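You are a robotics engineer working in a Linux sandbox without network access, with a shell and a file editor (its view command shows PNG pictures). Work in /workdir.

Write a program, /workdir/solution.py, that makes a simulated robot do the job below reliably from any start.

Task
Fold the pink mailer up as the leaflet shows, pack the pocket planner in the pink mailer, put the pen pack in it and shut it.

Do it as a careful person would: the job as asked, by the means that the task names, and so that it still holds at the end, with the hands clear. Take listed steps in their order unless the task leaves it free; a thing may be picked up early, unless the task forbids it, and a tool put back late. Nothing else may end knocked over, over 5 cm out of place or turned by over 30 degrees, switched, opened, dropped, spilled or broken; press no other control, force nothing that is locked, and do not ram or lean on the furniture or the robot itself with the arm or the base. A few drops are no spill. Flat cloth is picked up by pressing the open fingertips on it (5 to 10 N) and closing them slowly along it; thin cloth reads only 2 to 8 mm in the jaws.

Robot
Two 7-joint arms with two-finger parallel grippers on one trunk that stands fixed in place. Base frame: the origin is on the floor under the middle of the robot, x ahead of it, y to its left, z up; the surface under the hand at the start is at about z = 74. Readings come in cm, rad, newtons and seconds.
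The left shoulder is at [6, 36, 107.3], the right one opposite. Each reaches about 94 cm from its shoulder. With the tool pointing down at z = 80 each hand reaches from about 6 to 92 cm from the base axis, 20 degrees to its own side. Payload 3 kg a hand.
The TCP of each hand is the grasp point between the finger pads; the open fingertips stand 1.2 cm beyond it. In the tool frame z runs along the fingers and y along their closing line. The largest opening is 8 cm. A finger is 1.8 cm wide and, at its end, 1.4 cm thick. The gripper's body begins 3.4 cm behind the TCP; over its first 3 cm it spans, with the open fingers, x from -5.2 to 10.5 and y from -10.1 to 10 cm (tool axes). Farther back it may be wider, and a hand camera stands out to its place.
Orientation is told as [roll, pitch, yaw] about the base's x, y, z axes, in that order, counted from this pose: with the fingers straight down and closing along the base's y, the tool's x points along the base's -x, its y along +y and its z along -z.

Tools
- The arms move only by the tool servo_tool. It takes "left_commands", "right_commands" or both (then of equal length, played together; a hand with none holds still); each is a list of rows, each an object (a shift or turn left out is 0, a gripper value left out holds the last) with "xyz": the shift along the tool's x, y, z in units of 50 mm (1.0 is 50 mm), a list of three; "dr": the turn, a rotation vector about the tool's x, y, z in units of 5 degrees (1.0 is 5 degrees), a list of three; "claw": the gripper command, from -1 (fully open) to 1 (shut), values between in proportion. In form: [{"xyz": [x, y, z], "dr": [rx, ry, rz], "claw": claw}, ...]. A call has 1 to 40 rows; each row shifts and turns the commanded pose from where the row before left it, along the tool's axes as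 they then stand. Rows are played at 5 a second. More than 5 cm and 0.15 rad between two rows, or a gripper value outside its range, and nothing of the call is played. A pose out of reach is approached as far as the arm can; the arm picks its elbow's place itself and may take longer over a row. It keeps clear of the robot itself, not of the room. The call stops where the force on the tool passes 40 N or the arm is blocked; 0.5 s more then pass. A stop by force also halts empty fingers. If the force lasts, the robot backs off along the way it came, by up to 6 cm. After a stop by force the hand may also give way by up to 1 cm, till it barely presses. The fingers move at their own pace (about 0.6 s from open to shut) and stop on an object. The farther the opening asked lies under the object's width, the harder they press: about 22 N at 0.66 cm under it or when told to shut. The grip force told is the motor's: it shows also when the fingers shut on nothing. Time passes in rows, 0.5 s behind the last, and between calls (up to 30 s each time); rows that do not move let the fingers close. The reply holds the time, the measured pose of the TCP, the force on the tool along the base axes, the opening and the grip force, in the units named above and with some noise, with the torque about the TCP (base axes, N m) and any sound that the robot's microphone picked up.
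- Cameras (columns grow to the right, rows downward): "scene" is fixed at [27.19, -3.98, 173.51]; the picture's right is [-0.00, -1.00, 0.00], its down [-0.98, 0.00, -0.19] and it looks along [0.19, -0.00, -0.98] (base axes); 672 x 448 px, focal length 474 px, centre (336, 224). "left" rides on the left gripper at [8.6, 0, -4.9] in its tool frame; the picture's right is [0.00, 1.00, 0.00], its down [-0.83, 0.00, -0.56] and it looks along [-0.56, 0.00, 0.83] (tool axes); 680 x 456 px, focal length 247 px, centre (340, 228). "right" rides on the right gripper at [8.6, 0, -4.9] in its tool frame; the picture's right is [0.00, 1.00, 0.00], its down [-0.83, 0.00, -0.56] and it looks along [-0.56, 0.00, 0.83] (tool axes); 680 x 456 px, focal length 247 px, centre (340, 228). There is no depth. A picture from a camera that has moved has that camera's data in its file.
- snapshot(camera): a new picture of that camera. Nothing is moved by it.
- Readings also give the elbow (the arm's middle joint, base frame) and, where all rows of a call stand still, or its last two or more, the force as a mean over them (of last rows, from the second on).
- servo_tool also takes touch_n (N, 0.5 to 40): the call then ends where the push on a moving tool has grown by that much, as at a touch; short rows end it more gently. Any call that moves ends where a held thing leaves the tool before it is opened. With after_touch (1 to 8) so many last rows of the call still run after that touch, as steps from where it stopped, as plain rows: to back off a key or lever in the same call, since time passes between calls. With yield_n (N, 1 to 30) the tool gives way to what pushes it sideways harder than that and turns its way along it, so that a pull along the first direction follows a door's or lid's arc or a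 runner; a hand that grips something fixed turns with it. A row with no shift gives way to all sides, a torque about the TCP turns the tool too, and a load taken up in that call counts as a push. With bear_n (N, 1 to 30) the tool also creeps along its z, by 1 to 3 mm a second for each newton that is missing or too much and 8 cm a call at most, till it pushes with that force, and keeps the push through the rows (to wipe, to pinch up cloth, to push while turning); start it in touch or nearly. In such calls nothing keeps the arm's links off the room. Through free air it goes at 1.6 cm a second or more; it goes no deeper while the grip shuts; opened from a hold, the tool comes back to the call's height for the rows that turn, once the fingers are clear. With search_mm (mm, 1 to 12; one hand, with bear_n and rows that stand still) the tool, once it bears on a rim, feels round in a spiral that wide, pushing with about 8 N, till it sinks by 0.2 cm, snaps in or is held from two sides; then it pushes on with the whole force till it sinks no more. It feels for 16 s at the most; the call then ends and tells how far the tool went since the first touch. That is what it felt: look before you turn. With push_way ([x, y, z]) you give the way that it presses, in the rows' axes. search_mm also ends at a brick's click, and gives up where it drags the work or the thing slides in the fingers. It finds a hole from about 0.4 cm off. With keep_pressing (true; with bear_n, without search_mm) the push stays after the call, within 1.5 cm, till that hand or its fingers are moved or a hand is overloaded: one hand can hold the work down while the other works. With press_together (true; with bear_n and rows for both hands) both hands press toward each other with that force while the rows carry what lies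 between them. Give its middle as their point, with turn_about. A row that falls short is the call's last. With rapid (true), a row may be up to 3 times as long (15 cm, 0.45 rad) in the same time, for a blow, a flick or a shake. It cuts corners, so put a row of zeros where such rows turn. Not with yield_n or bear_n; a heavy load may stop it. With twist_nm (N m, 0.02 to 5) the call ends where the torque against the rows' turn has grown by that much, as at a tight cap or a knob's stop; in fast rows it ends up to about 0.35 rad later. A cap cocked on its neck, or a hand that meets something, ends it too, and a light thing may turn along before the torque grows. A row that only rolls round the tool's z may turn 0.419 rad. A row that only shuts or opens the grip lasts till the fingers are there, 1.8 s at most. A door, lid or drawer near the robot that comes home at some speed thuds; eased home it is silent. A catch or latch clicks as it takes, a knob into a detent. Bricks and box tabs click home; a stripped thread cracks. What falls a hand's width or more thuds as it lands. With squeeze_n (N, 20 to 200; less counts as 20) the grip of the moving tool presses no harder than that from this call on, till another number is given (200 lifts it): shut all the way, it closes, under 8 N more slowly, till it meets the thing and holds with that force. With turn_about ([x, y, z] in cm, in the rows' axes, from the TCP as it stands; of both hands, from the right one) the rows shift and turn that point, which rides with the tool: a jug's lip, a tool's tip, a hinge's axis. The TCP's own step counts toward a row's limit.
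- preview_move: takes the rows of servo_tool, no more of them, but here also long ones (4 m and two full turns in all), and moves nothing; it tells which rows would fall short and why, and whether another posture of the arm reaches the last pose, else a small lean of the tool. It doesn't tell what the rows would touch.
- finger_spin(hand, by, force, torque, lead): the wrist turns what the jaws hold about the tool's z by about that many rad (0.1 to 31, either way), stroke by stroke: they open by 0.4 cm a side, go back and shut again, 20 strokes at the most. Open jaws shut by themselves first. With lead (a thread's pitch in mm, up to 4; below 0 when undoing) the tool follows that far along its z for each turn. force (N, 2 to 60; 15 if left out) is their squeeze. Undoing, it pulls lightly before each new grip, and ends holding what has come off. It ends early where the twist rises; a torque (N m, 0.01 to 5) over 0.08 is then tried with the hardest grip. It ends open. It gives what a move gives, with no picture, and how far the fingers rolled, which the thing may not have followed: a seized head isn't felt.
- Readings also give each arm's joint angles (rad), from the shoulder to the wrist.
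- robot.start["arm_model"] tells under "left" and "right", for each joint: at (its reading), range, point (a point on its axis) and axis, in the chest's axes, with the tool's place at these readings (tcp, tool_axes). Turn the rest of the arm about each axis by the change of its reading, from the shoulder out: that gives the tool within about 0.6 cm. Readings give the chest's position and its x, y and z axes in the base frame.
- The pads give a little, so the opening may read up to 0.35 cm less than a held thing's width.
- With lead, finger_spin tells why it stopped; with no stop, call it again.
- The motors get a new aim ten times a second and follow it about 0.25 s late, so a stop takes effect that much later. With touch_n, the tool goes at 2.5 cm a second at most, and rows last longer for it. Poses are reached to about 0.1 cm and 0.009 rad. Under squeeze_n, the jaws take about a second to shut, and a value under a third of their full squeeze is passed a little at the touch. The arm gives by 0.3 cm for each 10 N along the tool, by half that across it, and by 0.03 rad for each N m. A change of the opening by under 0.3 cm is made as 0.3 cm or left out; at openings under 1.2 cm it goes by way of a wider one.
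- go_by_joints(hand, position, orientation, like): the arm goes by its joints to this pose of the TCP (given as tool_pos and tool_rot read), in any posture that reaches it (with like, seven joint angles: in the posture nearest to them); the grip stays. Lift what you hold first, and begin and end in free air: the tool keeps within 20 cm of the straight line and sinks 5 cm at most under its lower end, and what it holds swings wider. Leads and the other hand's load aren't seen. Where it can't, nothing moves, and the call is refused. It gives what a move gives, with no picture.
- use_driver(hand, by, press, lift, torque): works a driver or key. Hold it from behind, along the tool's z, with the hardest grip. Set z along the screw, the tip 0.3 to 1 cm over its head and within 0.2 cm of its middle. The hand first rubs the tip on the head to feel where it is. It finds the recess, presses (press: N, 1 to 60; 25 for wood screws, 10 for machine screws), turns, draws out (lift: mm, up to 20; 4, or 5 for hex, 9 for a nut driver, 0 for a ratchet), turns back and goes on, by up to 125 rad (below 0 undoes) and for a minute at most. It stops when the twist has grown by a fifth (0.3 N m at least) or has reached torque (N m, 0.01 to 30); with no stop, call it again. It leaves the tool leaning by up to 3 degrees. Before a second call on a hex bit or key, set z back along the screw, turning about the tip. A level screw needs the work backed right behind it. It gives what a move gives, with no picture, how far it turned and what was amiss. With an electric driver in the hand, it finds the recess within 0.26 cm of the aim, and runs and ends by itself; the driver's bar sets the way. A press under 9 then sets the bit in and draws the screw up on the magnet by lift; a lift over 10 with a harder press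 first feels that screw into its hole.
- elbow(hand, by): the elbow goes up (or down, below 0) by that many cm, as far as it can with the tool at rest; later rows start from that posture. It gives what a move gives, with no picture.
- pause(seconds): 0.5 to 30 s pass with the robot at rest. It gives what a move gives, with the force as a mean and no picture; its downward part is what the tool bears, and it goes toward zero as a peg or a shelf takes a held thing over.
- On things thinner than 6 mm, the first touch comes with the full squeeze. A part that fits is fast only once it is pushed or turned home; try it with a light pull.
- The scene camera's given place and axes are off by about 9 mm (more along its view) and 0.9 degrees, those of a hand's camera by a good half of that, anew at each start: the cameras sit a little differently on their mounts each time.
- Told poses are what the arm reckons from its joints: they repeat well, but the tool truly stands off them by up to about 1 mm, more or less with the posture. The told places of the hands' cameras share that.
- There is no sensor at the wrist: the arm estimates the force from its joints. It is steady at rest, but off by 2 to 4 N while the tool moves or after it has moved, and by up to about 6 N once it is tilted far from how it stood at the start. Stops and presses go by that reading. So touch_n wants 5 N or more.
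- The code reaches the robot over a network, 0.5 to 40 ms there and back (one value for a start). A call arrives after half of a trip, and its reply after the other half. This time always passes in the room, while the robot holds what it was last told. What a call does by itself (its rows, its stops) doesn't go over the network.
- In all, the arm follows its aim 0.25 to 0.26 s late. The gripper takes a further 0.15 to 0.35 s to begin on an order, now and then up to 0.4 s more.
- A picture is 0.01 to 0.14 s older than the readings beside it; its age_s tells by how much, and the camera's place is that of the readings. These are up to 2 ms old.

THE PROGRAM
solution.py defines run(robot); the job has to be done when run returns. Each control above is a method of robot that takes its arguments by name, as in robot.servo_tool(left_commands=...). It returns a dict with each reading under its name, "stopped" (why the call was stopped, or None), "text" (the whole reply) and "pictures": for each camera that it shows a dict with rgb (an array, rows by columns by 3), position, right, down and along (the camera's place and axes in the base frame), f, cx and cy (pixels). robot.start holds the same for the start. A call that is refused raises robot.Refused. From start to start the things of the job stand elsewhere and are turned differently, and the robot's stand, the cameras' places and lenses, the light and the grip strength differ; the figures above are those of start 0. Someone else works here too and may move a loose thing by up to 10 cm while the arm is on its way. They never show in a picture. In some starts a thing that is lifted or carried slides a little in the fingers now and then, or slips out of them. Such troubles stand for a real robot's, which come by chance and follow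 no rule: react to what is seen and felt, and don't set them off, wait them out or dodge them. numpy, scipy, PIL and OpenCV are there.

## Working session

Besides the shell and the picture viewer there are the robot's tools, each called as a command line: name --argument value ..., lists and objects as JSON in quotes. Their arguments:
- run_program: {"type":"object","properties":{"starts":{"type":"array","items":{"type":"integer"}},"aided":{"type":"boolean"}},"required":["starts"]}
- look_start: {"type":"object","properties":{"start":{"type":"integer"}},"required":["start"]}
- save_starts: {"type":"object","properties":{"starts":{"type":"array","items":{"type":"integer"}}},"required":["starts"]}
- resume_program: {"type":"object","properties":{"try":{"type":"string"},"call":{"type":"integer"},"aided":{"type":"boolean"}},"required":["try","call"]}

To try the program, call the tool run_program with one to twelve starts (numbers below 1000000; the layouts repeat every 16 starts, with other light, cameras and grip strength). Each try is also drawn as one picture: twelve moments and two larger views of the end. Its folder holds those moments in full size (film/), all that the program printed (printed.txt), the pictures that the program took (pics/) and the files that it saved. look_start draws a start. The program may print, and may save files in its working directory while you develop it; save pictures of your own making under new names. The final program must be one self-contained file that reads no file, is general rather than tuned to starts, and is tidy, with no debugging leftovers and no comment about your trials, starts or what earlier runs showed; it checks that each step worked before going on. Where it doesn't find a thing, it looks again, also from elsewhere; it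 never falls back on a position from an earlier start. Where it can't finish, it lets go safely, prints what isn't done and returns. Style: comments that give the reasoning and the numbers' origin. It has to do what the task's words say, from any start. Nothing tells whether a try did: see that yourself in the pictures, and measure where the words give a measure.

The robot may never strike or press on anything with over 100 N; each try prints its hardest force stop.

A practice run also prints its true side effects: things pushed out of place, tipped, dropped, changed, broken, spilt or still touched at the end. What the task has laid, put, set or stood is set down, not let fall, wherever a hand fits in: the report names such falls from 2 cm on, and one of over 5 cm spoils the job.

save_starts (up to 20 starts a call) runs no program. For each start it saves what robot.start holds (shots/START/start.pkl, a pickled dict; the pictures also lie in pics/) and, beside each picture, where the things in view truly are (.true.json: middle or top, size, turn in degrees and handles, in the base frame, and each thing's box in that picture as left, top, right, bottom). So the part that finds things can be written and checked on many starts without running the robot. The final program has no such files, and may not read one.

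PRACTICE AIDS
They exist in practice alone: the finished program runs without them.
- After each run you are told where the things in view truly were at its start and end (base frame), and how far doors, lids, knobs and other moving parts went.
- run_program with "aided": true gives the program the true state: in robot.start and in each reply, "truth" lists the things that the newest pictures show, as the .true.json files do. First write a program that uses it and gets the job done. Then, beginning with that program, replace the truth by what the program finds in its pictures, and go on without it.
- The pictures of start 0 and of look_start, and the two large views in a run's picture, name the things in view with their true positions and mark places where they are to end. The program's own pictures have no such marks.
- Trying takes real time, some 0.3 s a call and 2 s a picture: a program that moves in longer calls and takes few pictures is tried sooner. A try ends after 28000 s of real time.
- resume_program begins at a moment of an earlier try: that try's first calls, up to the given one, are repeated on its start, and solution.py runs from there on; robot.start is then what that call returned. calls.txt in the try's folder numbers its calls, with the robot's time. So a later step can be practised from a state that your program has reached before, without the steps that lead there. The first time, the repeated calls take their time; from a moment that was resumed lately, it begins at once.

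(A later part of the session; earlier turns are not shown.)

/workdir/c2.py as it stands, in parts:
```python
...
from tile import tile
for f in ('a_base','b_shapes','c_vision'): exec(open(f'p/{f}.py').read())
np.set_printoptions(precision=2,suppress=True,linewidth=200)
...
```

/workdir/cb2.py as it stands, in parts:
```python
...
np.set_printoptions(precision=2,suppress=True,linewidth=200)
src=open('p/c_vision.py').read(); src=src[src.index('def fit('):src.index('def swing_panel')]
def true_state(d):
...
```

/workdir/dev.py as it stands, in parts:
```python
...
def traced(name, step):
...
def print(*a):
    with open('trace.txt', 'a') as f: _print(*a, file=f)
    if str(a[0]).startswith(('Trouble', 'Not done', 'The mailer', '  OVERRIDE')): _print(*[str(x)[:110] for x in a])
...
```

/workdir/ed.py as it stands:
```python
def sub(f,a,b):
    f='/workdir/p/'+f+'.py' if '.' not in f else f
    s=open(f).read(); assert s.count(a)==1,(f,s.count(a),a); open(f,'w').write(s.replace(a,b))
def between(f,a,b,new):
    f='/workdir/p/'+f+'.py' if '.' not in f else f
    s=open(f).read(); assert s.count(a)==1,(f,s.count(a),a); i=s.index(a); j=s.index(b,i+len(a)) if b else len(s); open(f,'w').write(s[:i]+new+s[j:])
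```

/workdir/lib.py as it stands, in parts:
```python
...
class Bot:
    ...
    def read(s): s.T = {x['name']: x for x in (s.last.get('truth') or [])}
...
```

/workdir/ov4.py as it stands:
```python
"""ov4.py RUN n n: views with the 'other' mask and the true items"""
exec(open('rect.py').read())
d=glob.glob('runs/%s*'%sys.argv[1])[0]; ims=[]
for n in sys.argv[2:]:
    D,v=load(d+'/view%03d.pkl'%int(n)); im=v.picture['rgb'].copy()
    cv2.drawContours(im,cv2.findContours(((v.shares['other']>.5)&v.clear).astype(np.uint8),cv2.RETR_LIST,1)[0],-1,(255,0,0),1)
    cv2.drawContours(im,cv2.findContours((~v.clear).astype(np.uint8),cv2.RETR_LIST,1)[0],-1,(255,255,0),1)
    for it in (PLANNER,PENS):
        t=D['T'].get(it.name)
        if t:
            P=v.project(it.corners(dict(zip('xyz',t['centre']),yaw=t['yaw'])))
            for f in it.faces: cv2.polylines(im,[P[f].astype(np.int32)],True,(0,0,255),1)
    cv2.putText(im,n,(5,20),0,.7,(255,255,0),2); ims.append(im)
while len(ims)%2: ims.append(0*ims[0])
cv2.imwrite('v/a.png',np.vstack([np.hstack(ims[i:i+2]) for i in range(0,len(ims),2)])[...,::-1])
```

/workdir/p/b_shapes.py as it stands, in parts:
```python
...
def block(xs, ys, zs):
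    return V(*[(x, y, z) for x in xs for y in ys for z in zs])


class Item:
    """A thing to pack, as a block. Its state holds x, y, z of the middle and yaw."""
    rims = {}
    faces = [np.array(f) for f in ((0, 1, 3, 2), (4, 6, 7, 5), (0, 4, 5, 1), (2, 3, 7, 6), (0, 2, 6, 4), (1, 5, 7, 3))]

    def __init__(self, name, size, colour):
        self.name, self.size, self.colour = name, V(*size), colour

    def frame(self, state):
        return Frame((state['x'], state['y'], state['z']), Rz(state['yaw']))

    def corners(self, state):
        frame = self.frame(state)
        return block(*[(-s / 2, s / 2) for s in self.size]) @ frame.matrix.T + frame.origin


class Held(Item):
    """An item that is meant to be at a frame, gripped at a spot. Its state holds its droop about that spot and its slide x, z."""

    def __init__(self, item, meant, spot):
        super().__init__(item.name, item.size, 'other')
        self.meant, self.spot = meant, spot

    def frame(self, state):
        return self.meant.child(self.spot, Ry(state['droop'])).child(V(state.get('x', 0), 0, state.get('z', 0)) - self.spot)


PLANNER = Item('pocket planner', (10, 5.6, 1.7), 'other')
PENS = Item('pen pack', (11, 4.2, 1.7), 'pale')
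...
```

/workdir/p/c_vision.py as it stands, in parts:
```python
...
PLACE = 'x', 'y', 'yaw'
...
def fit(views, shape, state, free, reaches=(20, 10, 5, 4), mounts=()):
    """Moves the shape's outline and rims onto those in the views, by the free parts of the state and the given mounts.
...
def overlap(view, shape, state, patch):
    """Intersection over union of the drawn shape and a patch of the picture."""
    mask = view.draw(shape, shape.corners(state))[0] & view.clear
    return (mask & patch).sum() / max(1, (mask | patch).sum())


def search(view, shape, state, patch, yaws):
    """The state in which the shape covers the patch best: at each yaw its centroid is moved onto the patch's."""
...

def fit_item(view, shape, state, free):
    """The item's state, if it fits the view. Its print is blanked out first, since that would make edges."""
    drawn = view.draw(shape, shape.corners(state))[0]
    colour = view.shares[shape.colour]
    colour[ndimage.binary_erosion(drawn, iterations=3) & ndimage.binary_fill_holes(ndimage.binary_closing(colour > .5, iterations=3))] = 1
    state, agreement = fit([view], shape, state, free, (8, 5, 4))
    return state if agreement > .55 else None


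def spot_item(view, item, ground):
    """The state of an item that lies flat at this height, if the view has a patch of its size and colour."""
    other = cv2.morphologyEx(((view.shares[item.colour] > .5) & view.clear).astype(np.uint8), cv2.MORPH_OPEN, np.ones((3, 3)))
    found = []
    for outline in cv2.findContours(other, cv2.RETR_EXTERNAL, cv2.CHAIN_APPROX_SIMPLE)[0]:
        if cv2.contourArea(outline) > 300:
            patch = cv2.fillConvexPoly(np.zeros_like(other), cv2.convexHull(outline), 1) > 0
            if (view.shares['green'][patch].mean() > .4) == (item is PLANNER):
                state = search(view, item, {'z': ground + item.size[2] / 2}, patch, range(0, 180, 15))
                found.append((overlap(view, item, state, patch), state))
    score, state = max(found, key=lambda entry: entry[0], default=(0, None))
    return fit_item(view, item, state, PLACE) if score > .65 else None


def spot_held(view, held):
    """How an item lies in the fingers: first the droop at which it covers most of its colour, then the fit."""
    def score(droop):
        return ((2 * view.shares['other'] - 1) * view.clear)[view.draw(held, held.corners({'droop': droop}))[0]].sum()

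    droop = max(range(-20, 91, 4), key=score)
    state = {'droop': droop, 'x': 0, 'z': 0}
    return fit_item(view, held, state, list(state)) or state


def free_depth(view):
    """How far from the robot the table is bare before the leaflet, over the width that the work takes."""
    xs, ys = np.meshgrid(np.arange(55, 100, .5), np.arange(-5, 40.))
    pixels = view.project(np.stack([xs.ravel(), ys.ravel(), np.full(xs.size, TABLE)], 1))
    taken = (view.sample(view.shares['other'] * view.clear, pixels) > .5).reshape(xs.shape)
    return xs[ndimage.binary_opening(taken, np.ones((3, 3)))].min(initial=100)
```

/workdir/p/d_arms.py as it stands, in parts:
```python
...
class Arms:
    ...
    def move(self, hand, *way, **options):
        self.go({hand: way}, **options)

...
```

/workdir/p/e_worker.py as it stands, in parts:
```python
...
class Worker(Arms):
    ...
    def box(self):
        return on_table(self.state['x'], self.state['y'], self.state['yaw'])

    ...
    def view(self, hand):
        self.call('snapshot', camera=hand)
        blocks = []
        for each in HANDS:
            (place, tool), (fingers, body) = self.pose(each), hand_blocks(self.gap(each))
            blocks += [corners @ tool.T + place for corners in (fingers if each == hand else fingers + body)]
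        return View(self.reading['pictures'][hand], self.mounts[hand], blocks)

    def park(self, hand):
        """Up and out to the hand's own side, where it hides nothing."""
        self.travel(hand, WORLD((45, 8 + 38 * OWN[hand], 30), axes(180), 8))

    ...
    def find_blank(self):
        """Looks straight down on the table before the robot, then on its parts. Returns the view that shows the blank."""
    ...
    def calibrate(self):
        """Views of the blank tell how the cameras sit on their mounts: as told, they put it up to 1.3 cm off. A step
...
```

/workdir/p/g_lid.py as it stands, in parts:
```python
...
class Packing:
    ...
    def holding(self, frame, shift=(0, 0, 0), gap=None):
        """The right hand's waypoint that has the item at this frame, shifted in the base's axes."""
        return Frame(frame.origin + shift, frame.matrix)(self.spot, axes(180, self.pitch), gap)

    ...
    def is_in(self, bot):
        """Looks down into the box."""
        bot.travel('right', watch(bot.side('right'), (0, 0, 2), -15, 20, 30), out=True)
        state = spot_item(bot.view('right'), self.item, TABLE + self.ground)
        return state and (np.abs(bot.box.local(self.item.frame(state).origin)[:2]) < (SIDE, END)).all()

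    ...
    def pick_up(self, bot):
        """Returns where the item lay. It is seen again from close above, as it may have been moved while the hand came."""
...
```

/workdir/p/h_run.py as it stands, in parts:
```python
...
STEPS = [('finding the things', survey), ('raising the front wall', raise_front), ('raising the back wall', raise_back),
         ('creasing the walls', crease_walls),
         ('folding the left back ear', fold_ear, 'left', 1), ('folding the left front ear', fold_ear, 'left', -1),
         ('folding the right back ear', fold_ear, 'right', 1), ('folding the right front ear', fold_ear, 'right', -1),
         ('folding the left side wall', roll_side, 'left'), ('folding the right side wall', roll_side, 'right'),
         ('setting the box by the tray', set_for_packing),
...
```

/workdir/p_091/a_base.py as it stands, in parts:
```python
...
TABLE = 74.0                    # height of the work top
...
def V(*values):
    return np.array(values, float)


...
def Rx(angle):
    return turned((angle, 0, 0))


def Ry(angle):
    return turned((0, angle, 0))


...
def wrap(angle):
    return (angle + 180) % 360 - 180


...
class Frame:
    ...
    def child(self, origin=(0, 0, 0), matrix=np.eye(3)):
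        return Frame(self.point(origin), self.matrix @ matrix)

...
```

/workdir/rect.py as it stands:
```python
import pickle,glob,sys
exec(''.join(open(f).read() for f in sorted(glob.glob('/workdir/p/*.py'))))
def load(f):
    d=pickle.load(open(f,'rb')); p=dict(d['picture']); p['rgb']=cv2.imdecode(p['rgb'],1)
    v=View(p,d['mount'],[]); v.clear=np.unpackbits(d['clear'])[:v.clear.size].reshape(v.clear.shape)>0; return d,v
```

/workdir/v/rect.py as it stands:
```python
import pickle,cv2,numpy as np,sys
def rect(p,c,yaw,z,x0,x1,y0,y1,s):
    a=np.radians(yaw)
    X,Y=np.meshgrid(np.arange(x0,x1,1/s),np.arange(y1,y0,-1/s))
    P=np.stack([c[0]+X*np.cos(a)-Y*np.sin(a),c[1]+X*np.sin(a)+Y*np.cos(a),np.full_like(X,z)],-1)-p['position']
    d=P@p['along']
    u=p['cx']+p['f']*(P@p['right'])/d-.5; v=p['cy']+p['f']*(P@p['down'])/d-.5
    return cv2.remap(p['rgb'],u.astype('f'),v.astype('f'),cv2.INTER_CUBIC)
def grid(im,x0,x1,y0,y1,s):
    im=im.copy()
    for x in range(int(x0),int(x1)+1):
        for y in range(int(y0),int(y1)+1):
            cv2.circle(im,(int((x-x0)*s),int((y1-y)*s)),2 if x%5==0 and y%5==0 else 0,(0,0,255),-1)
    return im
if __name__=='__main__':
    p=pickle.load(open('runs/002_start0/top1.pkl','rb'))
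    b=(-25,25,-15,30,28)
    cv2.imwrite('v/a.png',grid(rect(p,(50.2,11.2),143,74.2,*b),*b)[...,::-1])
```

View /workdir/v/a.png

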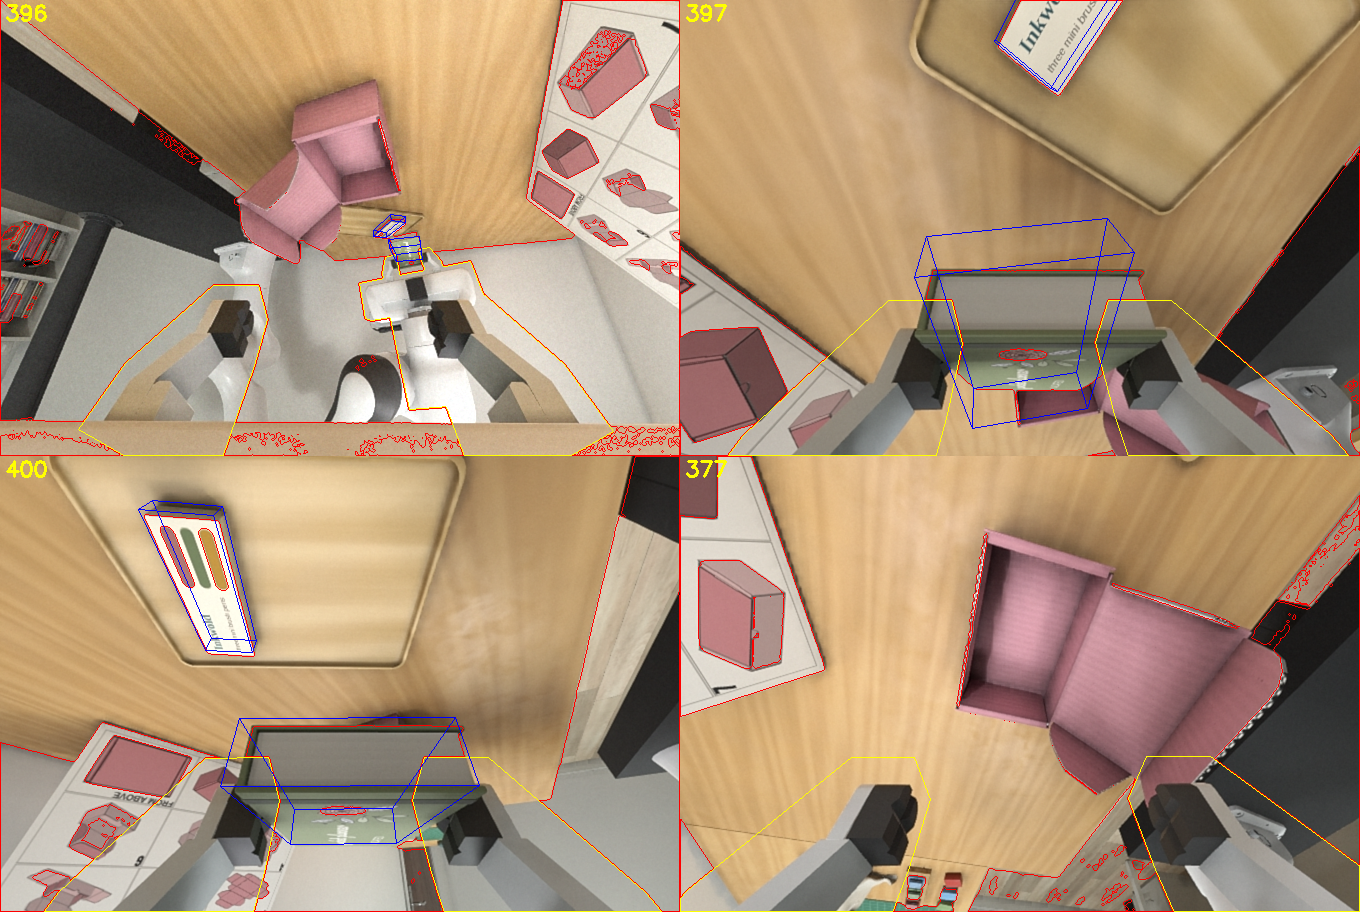

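```bash
cd /workdir; cat mk.py; cat x4.py | head -30; sed -n 1,75p p/f_walls.py
```

```text
"""mk.py [final] | mk.py KEY=VALUE ..."""
import sys,glob
s=''.join(open(f).read() for f in sorted(glob.glob('/workdir/p/*.py')))
if sys.argv[1:]!=['final']:
    o=dict(TRUTH=0,QUIET=0,VERBOSE=(),FIRST=None,LAST=None,COUNT=None,EXP=None,ONCE=0)
    for a in sys.argv[1:]: k,v=a.split('=',1); o[k]=eval(v)
    s+='\n'+''.join('%s = %r\n'%kv for kv in o.items())+open('/workdir/dev.py').read()+(open('/workdir/'+o['EXP']).read() if o['EXP'] else '')
open('/workdir/solution.py','w').write(s); compile(s,'s','exec'); print(len(s.split('\n')),'lines')
def calibrate(self, hand):
    line = (self.box.point(MIDDLE) - SHOULDER[hand]) * (1, 1, 0)
    middle = SHOULDER[hand] * (1, 1, 0) + line * min(1, 64 / np.linalg.norm(line))
    h = easy_heading(hand, middle)
    for turn, tilt, across, along, dist in ((0,24,0,0,34),(0,24,14,0,34),(0,24,-14,0,34),(50,35,0,0,34),(-50,35,0,0,34),(0,52,0,0,34),(0,10,0,6,34),(0,30,0,0,22),(0,45,0,-8,34)):
        self.travel(hand, watch(WORLD, middle + Rz(h + turn) @ V(along, across, 0), h + turn, tilt, dist)); self.view(hand)
    self.park(hand)
Worker.calibrate = calibrate
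Worker.find_item = lambda s, i: {'y': -28}


# ---------------------------------------------------------------- the flat blank
# A crease springs back by 35 to 55 degrees, more the farther it is bent, and eases while it is held. So every panel is
# bent well past where it is to stay and kept there for some seconds.
# A finger is 1.8 wide and 1.4 thick, which gives the .9 and .7 in the moves below. The arm gives 1 cm to 25 N.

# The blank is worked with its front wall toward the left hand, and the box with its front away from the robot: each hand
# then has one side to itself, and the lid leans back toward the robot, clear of the leaflet.
FLAT_YAW, WALL_YAW, PACK_YAW = 178, 97, 90
TOE = V(-.9, 0, 0)      # the edge of the fingertips that faces away from the camera


def survey(bot):
    """Sets the cameras right and sees how much room the leaflet and the items' tray leave."""
    bot.park('right')
    bot.depth = free_depth(bot.find_blank())
    bot.calibrate()
    tray = np.mean([bot.find_item(item)['y'] for item in (PLANNER, PENS)])
    bot.left = np.clip(tray + 41.5, 18, 22)     # the blank's radius, the tray's, and room for the right hand's camera


def site(bot, room, inward=0):
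    """Where to work: 55 cm out suits both arms, if that leaves this much room before the leaflet."""
    return V(min(55, bot.depth - room), bot.left - inward)


def flat_site(bot, yaw, *touched):
    """The blank's frame at the site: its edge 2 cm from the leaflet at least, and the spots that a hand touches 9 cm."""
    ahead = [MAILER.corners({'x': 0, 'y': 0, 'yaw': yaw})[:, 0].max() + 2] + [(Rz(yaw) @ spot)[0] + 9 for spot in touched]
    return on_table(*site(bot, max(ahead) - (Rz(yaw) @ MIDDLE)[0]), yaw).child(-MIDDLE)


def expect(bot, panel, low, high):
    if not low <= bot.angle(panel) <= high:
        raise Trouble(f'{panel} stands at {bot.angle(panel):.0f} degrees')


def slide_blank(bot, turn):
    """One stroke: the shut hands stand in two opposite notches of the blank, bring it to the site and turn it there."""
    yaw, strokes = bot.state['yaw'], []
    for s in (1, -1):
        notches = V(-14.6 * s, -7.2, 0), V(8.85 * s, 22.7, 0)   # beside a front ear and beside the tuck, 3 mm clear
        for left, right in (notches, notches[::-1]):
            # Beyond these slants of the line between the hands, one arm comes in the other's way.
            slant = wrap(yaw + azimuth(left - right) - 90)
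            part = np.clip(slant + turn, -68, 45) - slant
            if -72 <= slant <= 49:
                strokes.append((abs(part) - .05 * abs(slant + part + 10), part, {'left': left, 'right': right}))
    _, part, notch = max(strokes, key=lambda stroke: stroke[0])
    frames = [bot.box] + [flat_site(bot, yaw + angle, *notch.values()) for angle in span(0, part, 5)]
    heading = {hand: min((0, 180), key=lambda choice: max(twist(hand, frame(notch[hand], axes(choice))) for frame in frames))
               for hand in HANDS}

    def standing(hand, frame, height, out):
        # Upright, a hand reaches 80 cm from its shoulder; leaning back toward it, 8 cm more.
        line = frame.local(SHOULDER[hand]) - notch[hand]
        tool = axes(heading[hand], np.clip(2 * (np.hypot(*line[:2]) - 72), 0, 24), azimuth(line))
        return frame(notch[hand] + out * np.sign(notch[hand]) + V(0, 0, height + np.abs(tool[2, :2]) @ (.9, 1.4)), tool, 0)

    def both(frames, height, out=0):
        return {hand: [standing(hand, frame, height, out) for frame in frames] for hand in HANDS}

    for hand in HANDS:
        bot.travel(hand, both(frames[:1], 12)[hand][0])
    bot.confirm(*HANDS)
    frames[0] = bot.box
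    bot.go(both(frames[:1], .8))
    bot.go(both(frames[:1], .12), step=.4)
    bot.go(both(frames[1:], .12), step=.7)
    bot.go(both(frames[-1:], .4, 1), step=.5)
    bot.go(both(frames[-1:], 12, 1))
    bot.state.update(x=frames[-1].origin[0], y=frames[-1].origin[1], yaw=yaw + part)
```

```bash
cd /workdir; cat > e35.py <<'EOF'
from ed import *
between('c_vision','def fit_item(','def spot_held(','''def spot_item(view, item, ground):
    """The state of an item that lies flat at this height, if the view has a patch of the size and colour of its top.

    Its sides lie in shade and mirror the table, so they are left out. The hull blanks out the print."""
    def hull(mask):
        return cv2.fillConvexPoly(np.zeros_like(colour), cv2.convexHull(cv2.findNonZero(mask.astype(np.uint8))), 1) > 0

    colour = cv2.morphologyEx(((view.shares[item.colour] > .5) & view.clear).astype(np.uint8), cv2.MORPH_OPEN, np.ones((3, 3)))
    count, labels, stats, _ = cv2.connectedComponentsWithStats(colour)
    found = []
    for patch in (labels == label for label in range(1, count) if stats[label, cv2.CC_STAT_AREA] > 250):
        if (view.shares['green'][patch].mean() > .4) == (item is PLANNER):
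            light = view.picture['rgb'][..., 1]
            top = hull(ndimage.binary_opening(patch & (light > .6 * np.percentile(light[patch], 70)), np.ones((2, 2))) | False)
            state = search(view, item, {'z': ground + item.size[2] / 2}, top, range(0, 180, 15))
            found.append((overlap(view, item, state, top), state, top))
    score, state, top = max(found, key=lambda entry: entry[0], default=(0, None, None))
    if score > .65:
        view.shares[item.colour] = top
        state = fit([view], item, state, PLACE, (10, 5, 4))[0]
        return state if overlap(view, item, state, top) > .8 else None


''')
sub('c_vision',"top = hull(ndimage.binary_opening(patch & (light > .6 * np.percentile(light[patch], 70)), np.ones((2, 2))) | False)","top = hull(patch & (light > .6 * np.percentile(light[patch], 70)))")
sub('c_vision',"    return fit_item(view, held, state, list(state)) or state","    return state")
sub('b_shapes','''    """A thing to pack, as a block. Its state holds x, y, z of the middle and yaw."""
    rims = {}
    faces = [np.array(f) for f in ((0, 1, 3, 2), (4, 6, 7, 5), (0, 4, 5, 1), (2, 3, 7, 6), (0, 2, 6, 4), (1, 5, 7, 3))]
''','''    """A thing to pack, as a block of which the top is seen. Its state holds x, y, z of the middle and yaw."""
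    rims, faces = {}, [np.array((1, 5, 7, 3))]
''')
sub('b_shapes','''its slide x, z."""
''','''its slide x, z."""
    faces = [np.array(f) for f in ((0, 1, 3, 2), (4, 6, 7, 5), (0, 4, 5, 1), (2, 3, 7, 6), (0, 2, 6, 4), (1, 5, 7, 3))]
''')
EOF
python e35.py
cat > t14.py <<'EOF'
exec(open('rect.py').read())
import time
for r in sys.argv[1:]:
  for f in sorted(glob.glob('runs/%s*/view*.pkl'%r)):
    D,v=load(f)
    if D['hand']!='right' or not ('packing' in D['step'] or 'finding' in D['step']): continue
    out=[]
    for it in (PLANNER,PENS):
        D,v=load(f); t=D['T'].get(it.name)
        if not t or t['centre'][2]>76: continue
        t0=time.time(); st=spot_item(v,it,TABLE+.35)
        if st: out.append('%s %s %.1f (%.1fs)'%(it.name[:3],(V(st['x'],st['y'])-t['centre'][:2]).round(2),wrap(2*(st['yaw']-t['yaw']))/2,time.time()-t0))
    if out: print(f[5:],*out)
EOF
python t14.py 101 097 | tail -70
```

```text
101_start98/view383.pkl poc [-0.11  0.23] -0.1 (0.1s) pen [0.02 0.32] -0.2 (0.3s)
101_start98/view385.pkl poc [0.02 0.39] -0.2 (0.1s) pen [0.09 0.29] -0.3 (0.3s)
101_start98/view387.pkl poc [0.  0.4] -0.1 (0.1s) pen [0.09 0.3 ] -0.3 (0.4s)
101_start98/view389.pkl poc [-0.01  0.41] -0.4 (0.1s) pen [0.04 0.3 ] -0.3 (0.3s)
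101_start98/view397.pkl pen [-0.06  0.29] -0.2 (0.3s)
101_start98/view400.pkl pen [0.05 0.29] -0.4 (0.3s)
097_start100/view022.pkl poc [0.67 0.66] -1.3 (0.1s)
097_start100/view029.pkl poc [ 0.31 -0.3 ] 0.3 (0.1s) pen [ 0.27 -0.27] 0.6 (0.2s)
097_start100/view031.pkl poc [ 0.36 -0.24] 0.3 (0.1s) pen [ 0.32 -0.23] 0.1 (0.3s)
097_start100/view347.pkl poc [ 0.35 -0.24] 0.3 (0.1s) pen [ 0.28 -0.24] 0.5 (0.2s)
097_start100/view364.pkl pen [ 0.37 -0.24] 0.6 (0.3s)
097_start100/view366.pkl pen [ 0.28 -0.07] 0.2 (0.2s)
097_start100/view368.pkl pen [ 0.43 -0.07] 0.2 (0.2s)
097_start100/view370.pkl pen [0.36 0.02] 0.9 (0.2s)
097_start100/view372.pkl pen [ 0.34 -0.22] 0.3 (0.2s)
097_start100/view376.pkl pen [ 0.35 -0.25] 0.6 (0.3s)
097_start100/view378.pkl pen [ 0.25 -0.02] 0.4 (0.3s)
097_start100/view380.pkl pen [ 0.43 -0.1 ] 0.2 (0.2s)
097_start100/view382.pkl pen [0.31 0.03] 0.4 (0.3s)
097_start100/view384.pkl pen [ 0.33 -0.2 ] 0.3 (0.3s)
097_start101/view021.pkl poc [-0.78  1.11] -0.5 (0.1s) pen [-1.12  1.65] -1.1 (0.2s)
097_start101/view028.pkl poc [0.14 0.2 ] 0.5 (0.1s) pen [0.25 0.34] 0.1 (0.3s)
097_start101/view030.pkl poc [0.14 0.21] 0.5 (0.1s) pen [0.24 0.34] 0.1 (0.3s)
097_start101/view371.pkl poc [0.11 0.22] 0.6 (0.1s) pen [0.18 0.31] 0.4 (0.3s)
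097_start101/view388.pkl pen [0.18 0.31] 0.4 (0.4s)
097_start102/view021.pkl poc [0.34 2.65] -0.9 (0.1s) pen [13.3  63.88] 22.5 (0.4s)
097_start102/view028.pkl poc [0.1  0.24] 0.1 (0.1s) pen [0.13 0.35] 0.1 (0.2s)
097_start102/view030.pkl poc [0.09 0.24] 0.2 (0.1s) pen [0.05 0.35] 0.0 (0.2s)
097_start102/view355.pkl poc [0.07 0.24] 0.1 (0.1s) pen [0.1  0.33] 0.2 (0.3s)
097_start102/view373.pkl pen [0.04 0.37] 0.2 (0.3s)
097_start102/view375.pkl pen [0.   0.59] -0.0 (0.3s)
097_start102/view377.pkl pen [0.15 0.42] 0.0 (0.2s)
097_start102/view379.pkl pen [0.07 0.48] -0.6 (0.5s)
097_start102/view381.pkl pen [0.08 0.3 ] 0.1 (0.3s)
097_start102/view385.pkl pen [0.06 0.37] 0.1 (0.4s)
097_start102/view387.pkl pen [-0.03  0.58] -0.0 (0.3s)
097_start102/view389.pkl pen [0.15 0.4 ] 0.0 (0.3s)
097_start102/view391.pkl pen [0.03 0.55] -0.5 (0.5s)
097_start102/view393.pkl pen [0.08 0.28] 0.3 (0.3s)
097_start103/view021.pkl poc [0.58 1.2 ] 1.7 (0.1s)
097_start103/view029.pkl poc [0.35 0.01] 0.4 (0.1s) pen [0.49 0.07] 0.3 (0.2s)
097_start103/view031.pkl poc [0.28 0.03] 0.3 (0.1s) pen [0.38 0.02] 1.2 (0.2s)
097_start96/view020.pkl pen [ 30.9  101.45] -16.4 (0.2s)
097_start96/view022.pkl poc [0.09 1.07] -5.2 (0.1s) pen [-0.26  0.8 ] -0.9 (0.3s)
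097_start96/view029.pkl poc [ 0.29 -0.16] -0.5 (0.1s) pen [ 0.31 -0.15] -0.4 (0.3s)
097_start96/view031.pkl poc [ 0.27 -0.22] -0.4 (0.1s) pen [25.51 96.04] 36.0 (0.2s)
097_start96/view033.pkl poc [ 0.24 -0.16] -0.5 (0.1s) pen [ 0.18 -0.09] 0.2 (0.3s)
097_start96/view035.pkl pen [ 0.36 -0.32] -0.8 (0.2s)
097_start96/view363.pkl poc [ 0.26 -0.21] -0.5 (0.1s) pen [ 0.3  -0.19] -0.4 (0.3s)
097_start96/view380.pkl pen [ 0.3 -0.2] -0.3 (0.3s)
097_start96/view382.pkl pen [ 0.2  -0.14] -0.0 (0.3s)
097_start96/view384.pkl pen [ 0.36 -0.15] -0.4 (0.3s)
097_start96/view386.pkl pen [ 0.3  -0.19] -0.4 (0.2s)
097_start96/view388.pkl pen [36.09 88.74] 36.0 (0.3s)
097_start96/view392.pkl pen [ 0.28 -0.19] -0.4 (0.3s)
097_start96/view394.pkl pen [ 0.15 -0.09] 0.1 (0.3s)
097_start96/view396.pkl pen [ 0.28 -0.19] -0.5 (0.3s)
097_start96/view398.pkl pen [ 0.27 -0.15] -0.3 (0.3s)
097_start96/view400.pkl pen [36.25 88.62] 36.0 (0.3s)
097_start97/view021.pkl poc [0.77 0.62] 0.3 (0.1s)
097_start97/view028.pkl poc [0.14 0.18] 0.1 (0.1s) pen [0.05 0.42] 0.7 (0.2s)
097_start97/view030.pkl poc [0.16 0.08] 0.4 (0.1s) pen [0.1  0.35] 0.1 (0.2s)
097_start97/view403.pkl poc [0.17 0.05] 0.3 (0.1s) pen [0.08 0.31] 0.1 (0.2s)
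097_start97/view420.pkl poc [0.25 1.78] 0.1 (0.1s) pen [0.06 0.35] 0.2 (0.2s)
097_start98/view022.pkl poc [ 1.1  -0.28] 0.2 (0.1s)
097_start98/view029.pkl poc [0.07 0.46] -0.4 (0.1s) pen [-27.04  19.5 ] 34.7 (0.2s)
097_start98/view031.pkl poc [0.07 0.45] -0.4 (0.1s) pen [-27.05  18.9 ] 34.2 (0.2s)
097_start98/view033.pkl poc [0.1  0.41] -0.2 (0.1s) pen [0.16 0.37] -0.3 (0.2s)
097_start99/view028.pkl poc [-0.13  0.1 ] -0.7 (0.1s) pen [-0.01  0.05] -0.8 (0.2s)
097_start99/view030.pkl poc [-0.12  0.16] -0.8 (0.1s) pen [0.02 0.09] -1.0 (0.2s)
```

```bash
cd /workdir; python ov4.py 097_start98 29 31; cp v/a.png v/b.png;  python ov4.py 097_start96 31 388; python -c "
import cv2,numpy as np
cv2.imwrite('v/a.png',np.vstack([cv2.imread('v/a.png'),cv2.imread('v/b.png')]))"
```

```text
(no output)
```

View /workdir/v/a.png

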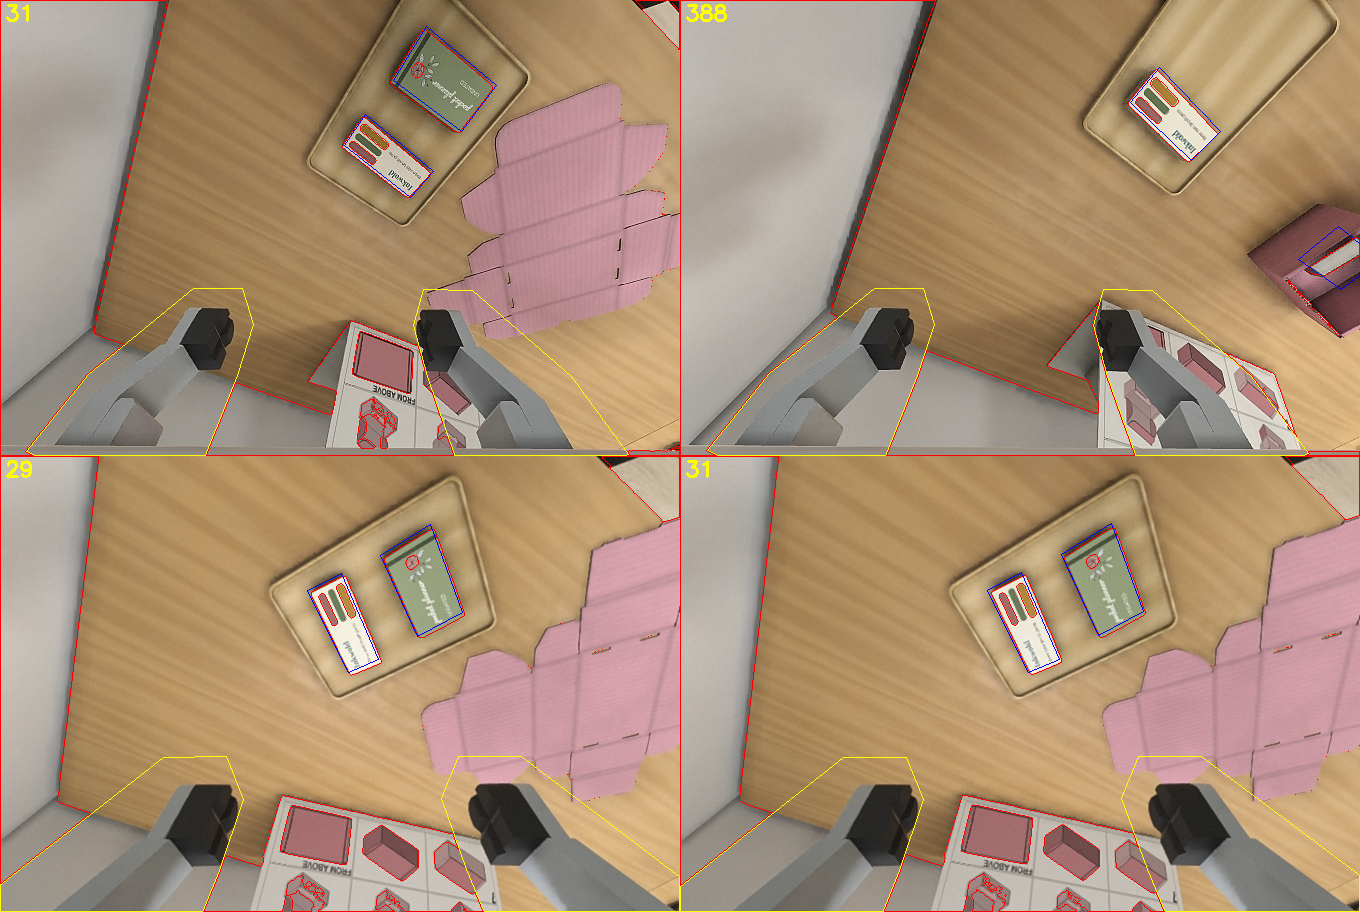

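```bash
cd /workdir; cat > e36.py <<'EOF'
from ed import *
sub('c_vision',"""    count, labels, stats, _ = cv2.connectedComponentsWithStats(colour)
    found = []
    for patch in (labels == label for label in range(1, count) if stats[label, cv2.CC_STAT_AREA] > 250):
        if (view.shares['green'][patch].mean() > .4) == (item is PLANNER):
""","""    count, labels, stats, _ = cv2.connectedComponentsWithStats(colour)
    found = []
    for patch in (labels == label for label in range(1, count) if stats[label, cv2.CC_STAT_AREA] > 250):
        whole = patch[1:-1, 1:-1].sum() == patch.sum()
        if whole and (view.shares['green'][patch].mean() > .4) == (item is PLANNER):
""")
EOF
python e36.py; python t14.py 097_start96 097_start98 | awk '{print}' | grep -v "\[ *-\?0\.[0-9]* *-\?0\.[0-9]* *\] [-0-9.]* (0..s)$" | head
cat > x5.py <<'EOF'
def exercise(bot, P):
    bot.state.update(x=55, y=5, yaw=90)
    def above(x, y, up, gap=None):
        return P.holding(bot.box.child(P.place, Ry(P.pitch) @ Rx(P.roll)), bot.box.matrix @ (x, y, up), gap)
    lying = P.pick_up(bot); bot.view('right')
    for way in ([P.holding(lying, (0, 0, 2))], [P.holding(lying, (0, 0, 10))], [above(-19, -5, 9)], [above(-17, -5, 8), above(-1, -4, 8), above(0, 0, 8)], [above(0, 0, 5)], [above(0, 0, 2)], [above(0, 0, 9)], [above(-19, -5, 9)], [P.holding(lying, (0, 0, 10))]):
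        bot.move('right', *way, step=2.5); bot.view('right')
    bot.move('right', P.holding(lying, (0, 0, 2)))
    bot.move('right', P.holding(lying, (0, 0, .15)), step=.8, loose=True)
    bot.move('right', P.holding(lying, (0, 0, .15), min(8, P.item.size[1] + 2)), hold=3, loose=True)
    bot.move('right', P.holding(lying, (0, 0, 15)), loose=True)
def quick(bot):
    bot.park('right'); bot.depth = free_depth(bot.find_blank()); bot.calibrate()
ALL = [(n, traced(n, f), *a) for n, f, *a in [('finding the things', quick)] + [(STEPS[i][0], exercise, STEPS[i][1]) for i in (14, 15, 14)]]
EOF
python mk.py TRUTH=2 QUIET=0 "VERBOSE=('packing',)" "EXP='x5.py'"
```

```text
097_start96/view020.pkl pen [ 30.9  101.45] -16.4 (0.1s)
097_start96/view022.pkl poc [0.09 1.07] -5.2 (0.1s)
1607 lines
```

run_program --starts '[0,104,105,106,107,108,109,110,111,112,113,114]' --aided true

```text
start 0: the program ran to its end; ended at 81 s after 59 calls; force stops 0; side effects: none; picture: runs/102_start0/film.png
truly, at the start (base frame, cm): pink mailer middle [50.2, 11.2, 74.1], turned 143.0 degrees; pocket planner middle [39.5, -23.7, 75.2], turned -91.0 degrees; pink mailer inside top [49.9, 10.8, 74.3], turned 143.0 degrees; pen pack middle [49.3, -24.3, 75.2], turned -96.0 degrees; pink mailer front wall middle [55.2, 17.8, 74.1], turned to 0.0 degrees (shut 90.0, open 0.0); pink mailer left front ear middle [63.8, 11.1, 74.1], turned to -0.0 degrees (shut 90.0, open 0.0); pink mailer right front ear middle [46.5, 24.3, 74.1], turned to -0.0 degrees (shut 90.0, open 0.0); pink mailer left outer wall middle [59.5, 4.0, 74.1], turned to -0.0 degrees (shut 90.0, open 0.0); pink mailer right outer wall middle [40.8, 18.3, 74.1], turned to -0.0 degrees (shut 90.0,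 open 0.0); pink mailer left wall top middle [62.2, 2.0, 74.1], turned to 0.0 degrees (shut 90.0, open 0.0); mailer leaflet middle [83.9, 8.0, 87.3], turned -87.0 degrees; pink mailer right wall top middle [38.2, 20.3, 74.1], turned to 0.0 degrees (shut 90.0, open 0.0); pink mailer back wall middle [45.1, 4.5, 74.1], turned to -0.0 degrees (shut 90.0, open 0.0); order tray middle [44.3, -24.0, 74.5], turned -93.0 degrees; pink mailer left inner wall middle [64.7, 0.0, 74.1], turned to 0.0 degrees (shut 90.0, open 0.0); pink mailer left back ear middle [53.8, -2.0, 74.1], turned to 0.0 degrees (shut 90.0, open 0.0)
truly, at the end (base frame, cm): pink mailer middle [50.2, 11.2, 74.1], turned 143.0 degrees; pocket planner middle [39.5, -23.7, 75.2], turned -91.0 degrees; pink mailer inside top [49.9, 10.8, 74.3], turned 143.0 degrees; pen pack middle [49.3, -24.3, 75.2], turned -96.0 degrees; order tray middle [44.3, -24.0, 74.5], turned -93.0 degrees; pink mailer tuck flap middle [35.4, -8.2, 74.1], turned to -0.0 degrees (shut 90.0, open 0.0); pink mailer left lid wing middle [47.9, -8.0, 74.1], turned to 0.0 degrees (shut 90.0, open 0.0); pink mailer right front ear middle [46.5, 24.3, 74.1], turned to -0.0 degrees (shut 90.0, open 0.0); pink mailer lid middle [40.1, -2.0, 74.1], turned to -0.0 degrees (shut 90.0, open 0.0); pink mailer right inner wall middle [35.6, 22.3, 74.1], turned to 0.0 degrees (shut 90.0, open 0.0); pink mailer left back ear middle [53.8, -2.0, 74.1], turned to 0.0 degrees (shut 90.0, open 0.0); pink mailer right wall top middle [38.2, 20.3, 74.1], turned to 0.0 degrees (shut 90.0, open 0.0); pink mailer right outer wall middle [40.8, 18.3, 74.1], turned to -0.0 degrees (shut 90.0, open 0.0); pink mailer right lid wing middle [32.3, 4.0, 74.1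], turned to 0.0 degrees (shut 90.0, open 0.0); pink mailer front wall middle [55.2, 17.8, 74.1], turned to 0.0 degrees (shut 90.0, open 0.0); pink mailer back wall middle [45.1, 4.5, 74.1], turned to -0.0 degrees (shut 90.0, open 0.0)
truly, parts that move: pink mailer front wall turns from 90 (shut) to 0 (open) degrees: 0 at the start, 0 to 0 on the way, 0 at the end; pink mailer left front ear turns from 90 (shut) to 0 (open) degrees: -0 at the start, -0 to -0 on the way, -0 at the end; pink mailer right front ear turns from 90 (shut) to 0 (open) degrees: -0 at the start, -0 to -0 on the way, -0 at the end; pink mailer left outer wall turns from 90 (shut) to 0 (open) degrees: -0 at the start, -0 to -0 on the way, -0 at the end; pink mailer right outer wall turns from 90 (shut) to 0 (open) degrees: -0 at the start, -0 to -0 on the way, -0 at the end; pink mailer left wall top turns from 90 (shut) to 0 (open) degrees: 0 at the start, 0 to 0 on the way, 0 at the end; pink mailer right wall top turns from 90 (shut) to 0 (open) degrees: 0 at the start, 0 to 0 on the way, 0 at the end; pink mailer back wall turns from 90 (shut) to 0 (open) degrees: -0 at the start, -0 to -0 on the way, -0 at the end
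Trouble while packing the pocket planner: the pocket planner has moved.
Trouble while packing the pocket planner: the pocket planner has moved.
Trouble while packing the pocket planner: the pocket planner has moved.
Trouble while packing the pocket planner: the pocket planner has moved.
Not done: packing the pocket planner, packing the pen pack, packing the pocket planner.

start 104: the program ran to its end; ended at 181 s after 158 calls; force stops 0; side effects: none; picture: runs/102_start104/film.png
truly, at the start (base frame, cm): pink mailer middle [53.4, 9.1, 74.1], turned -74.0 degrees; pocket planner middle [50.3, -33.4, 75.2], turned -86.0 degrees; pink mailer inside top [53.8, 9.2, 74.3], turned -74.0 degrees; pen pack middle [60.1, -33.1, 75.2], turned -91.0 degrees; order tray middle [55.1, -33.3, 74.5], turned -88.0 degrees; pink mailer back wall middle [61.5, 11.4, 74.1], turned to -0.0 degrees (shut 90.0, open 0.0); pink mailer lid middle [69.3, 13.6, 74.1], turned to -0.0 degrees (shut 90.0, open 0.0); pink mailer right back ear middle [64.3, 0.9, 74.1], turned to 0.0 degrees (shut 90.0, open 0.0); pink mailer right lid wing middle [72.1, 4.2, 74.1], turned to 0.0 degrees (shut 90.0, open 0.0); pink mailer left back ear middle [58.3, 21.8, 74.1], turned to 0.0 degrees (shut 90.0, open 0.0); pink mailer left lid wing middle [66.6, 23.1, 74.1], turned to 0.0 degrees (shut 90.0, open 0.0); pink mailer tuck flap middle [76.8, 15.8, 74.1], turned to -0.0 degrees (shut 90.0, open 0.0); pink mailer right outer wall middle [56.7, -2.3, 74.1], turned to -0.0 degrees (shut 90.0, open 0.0); pink mailer left outer wall middle [50.1, 20.4, 74.1], turned to -0.0 degrees (shut 90.0, open 0.0); pink mailer right wall top middle [57.6, -5.4, 74.1], turned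 to 0.0 degrees (shut 90.0, open 0.0); pink mailer left wall top middle [49.2, 23.6, 74.1], turned to 0.0 degrees (shut 90.0, open 0.0)
truly, at the end (base frame, cm): pink mailer middle [53.4, 9.1, 74.1], turned -74.0 degrees; pocket planner middle [50.2, -33.4, 75.2], turned -88.0 degrees; pink mailer inside top [53.8, 9.2, 74.3], turned -74.0 degrees; pen pack middle [60.2, -33.0, 75.2], turned -91.0 degrees; order tray middle [55.1, -33.3, 74.5], turned -88.0 degrees; pink mailer left inner wall middle [48.3, 26.7, 74.1], turned to 0.0 degrees (shut 90.0, open 0.0); pink mailer left wall top middle [49.2, 23.6, 74.1], turned to 0.0 degrees (shut 90.0, open 0.0); pink mailer right inner wall middle [58.5, -8.5, 74.1], turned to 0.0 degrees (shut 90.0, open 0.0); pink mailer left outer wall middle [50.1, 20.4, 74.1], turned to -0.0 degrees (shut 90.0, open 0.0); pink mailer right front ear middle [48.5, -3.6, 74.1], turned to -0.0 degrees (shut 90.0, open 0.0); pink mailer left back ear middle [58.3, 21.8, 74.1], turned to 0.0 degrees (shut 90.0, open 0.0); pink mailer right wall top middle [57.6, -5.4, 74.1], turned to 0.0 degrees (shut 90.0, open 0.0); pink mailer left front ear middle [42.5, 17.2, 74.1], turned to -0.0 degrees (shut 90.0, open 0.0); pink mailer right outer wall middle [56.7, -2.3, 74.1], turned to -0.0 degrees (shut 90.0, open 0.0); pink mailer left lid wing middle [66.6, 23.1, 74.1], turned to 0.0 degrees (shut 90.0, open 0.0)
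truly, parts that move: pink mailer back wall turns from 90 (shut) to 0 (open) degrees: -0 at the start, -0 to -0 on the way, -0 at the end; pink mailer lid turns from 90 (shut) to 0 (open) degrees: -0 at the start, -0 to -0 on the way, -0 at the end; pink mailer right back ear turns from 90 (shut) to 0 (open) degrees: 0 at the start, 0 to 0 on the way, 0 at the end; pink mailer right lid wing turns from 90 (shut) to 0 (open) degrees: 0 at the start, 0 to 0 on the way, 0 at the end; pink mailer left back ear turns from 90 (shut) to 0 (open) degrees: 0 at the start, 0 to 0 on the way, 0 at the end; pink mailer left lid wing turns from 90 (shut) to 0 (open) degrees: 0 at the start, 0 to 0 on the way, 0 at the end; pink mailer tuck flap turns from 90 (shut) to 0 (open) degrees: -0 at the start, -0 to -0 on the way, -0 at the end; pink mailer right outer wall turns from 90 (shut) to 0 (open) degrees: -0 at the start, -0 to -0 on the way, -0 at the end
Trouble while packing the pocket planner: the pocket planner has moved.
Trouble while packing the pen pack: the pen pack has moved.
Trouble while packing the pen pack: the pen pack has moved.
The mailer is folded, packed and shut.

start 105: the program ran to its end; ended at 139 s after 128 calls; force stops 0; side effects: none; picture: runs/102_start105/film.png
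truly, at the start (base frame, cm): pink mailer middle [53.9, 13.7, 74.1], turned -27.0 degrees; pocket planner middle [58.6, -18.9, 75.2], turned -111.0 degrees; pink mailer inside top [54.1, 14.1, 74.3], turned -27.0 degrees; pen pack middle [67.6, -22.6, 75.2], turned -116.0 degrees; pink mailer back wall middle [57.7, 21.2, 74.1], turned to -0.0 degrees (shut 90.0, open 0.0); pink mailer lid middle [61.4, 28.5, 74.1], turned to -0.0 degrees (shut 90.0, open 0.0); pink mailer left back ear middle [47.9, 26.0, 74.1], turned to 0.0 degrees (shut 90.0, open 0.0); pink mailer right back ear middle [67.3, 16.1, 74.1], turned to 0.0 degrees (shut 90.0, open 0.0); pink mailer left lid wing middle [52.6, 33.0, 74.1], turned to 0.0 degrees (shut 90.0, open 0.0); pink mailer right lid wing middle [70.2, 24.0, 74.1], turned to 0.0 degrees (shut 90.0, open 0.0); order tray middle [63.0, -20.7, 74.5], turned -113.0 degrees; pink mailer tuck flap middle [64.9, 35.4, 74.1], turned to -0.0 degrees (shut 90.0, open 0.0); pink mailer left outer wall middle [43.4, 19.1, 74.1], turned to -0.0 degrees (shut 90.0, open 0.0); pink mailer right outer wall middle [64.4, 8.4, 74.1], turned to -0.0 degrees (shut 90.0, open 0.0); pink mailer left wall top middle [40.4, 20.5, 74.1], turned to -0.0 degrees (shut 90.0, open 0.0); pink mailer right wall top middle [67.3, 6.9, 74.1], turned to 0.0 degrees (shut 90.0, open 0.0)
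truly, at the end (base frame, cm): pink mailer middle [53.9, 13.7, 74.1], turned -27.0 degrees; pocket planner middle [58.7, -18.8, 75.2], turned -111.0 degrees; pink mailer inside top [54.1, 14.1, 74.3], turned -27.0 degrees; pen pack middle [67.6, -22.6, 75.2], turned -116.0 degrees; pink mailer left lid wing middle [52.6, 33.0, 74.1], turned to 0.0 degrees (shut 90.0, open 0.0); order tray middle [63.0, -20.7, 74.5], turned -113.0 degrees; pink mailer left back ear middle [47.9, 26.0, 74.1], turned to 0.0 degrees (shut 90.0, open 0.0); pink mailer tuck flap middle [64.9, 35.4, 74.1], turned to -0.0 degrees (shut 90.0, open 0.0); pink mailer lid middle [61.4, 28.5, 74.1], turned to -0.0 degrees (shut 90.0, open 0.0); pink mailer left inner wall middle [37.5, 22.0, 74.1], turned to -0.0 degrees (shut 90.0, open 0.0); pink mailer left wall top middle [40.4, 20.5, 74.1], turned to -0.0 degrees (shut 90.0, open 0.0); pink mailer left outer wall middle [43.4, 19.1, 74.1], turned to -0.0 degrees (shut 90.0, open 0.0); pink mailer back wall middle [57.7, 21.2, 74.1], turned to -0.0 degrees (shut 90.0, open 0.0)
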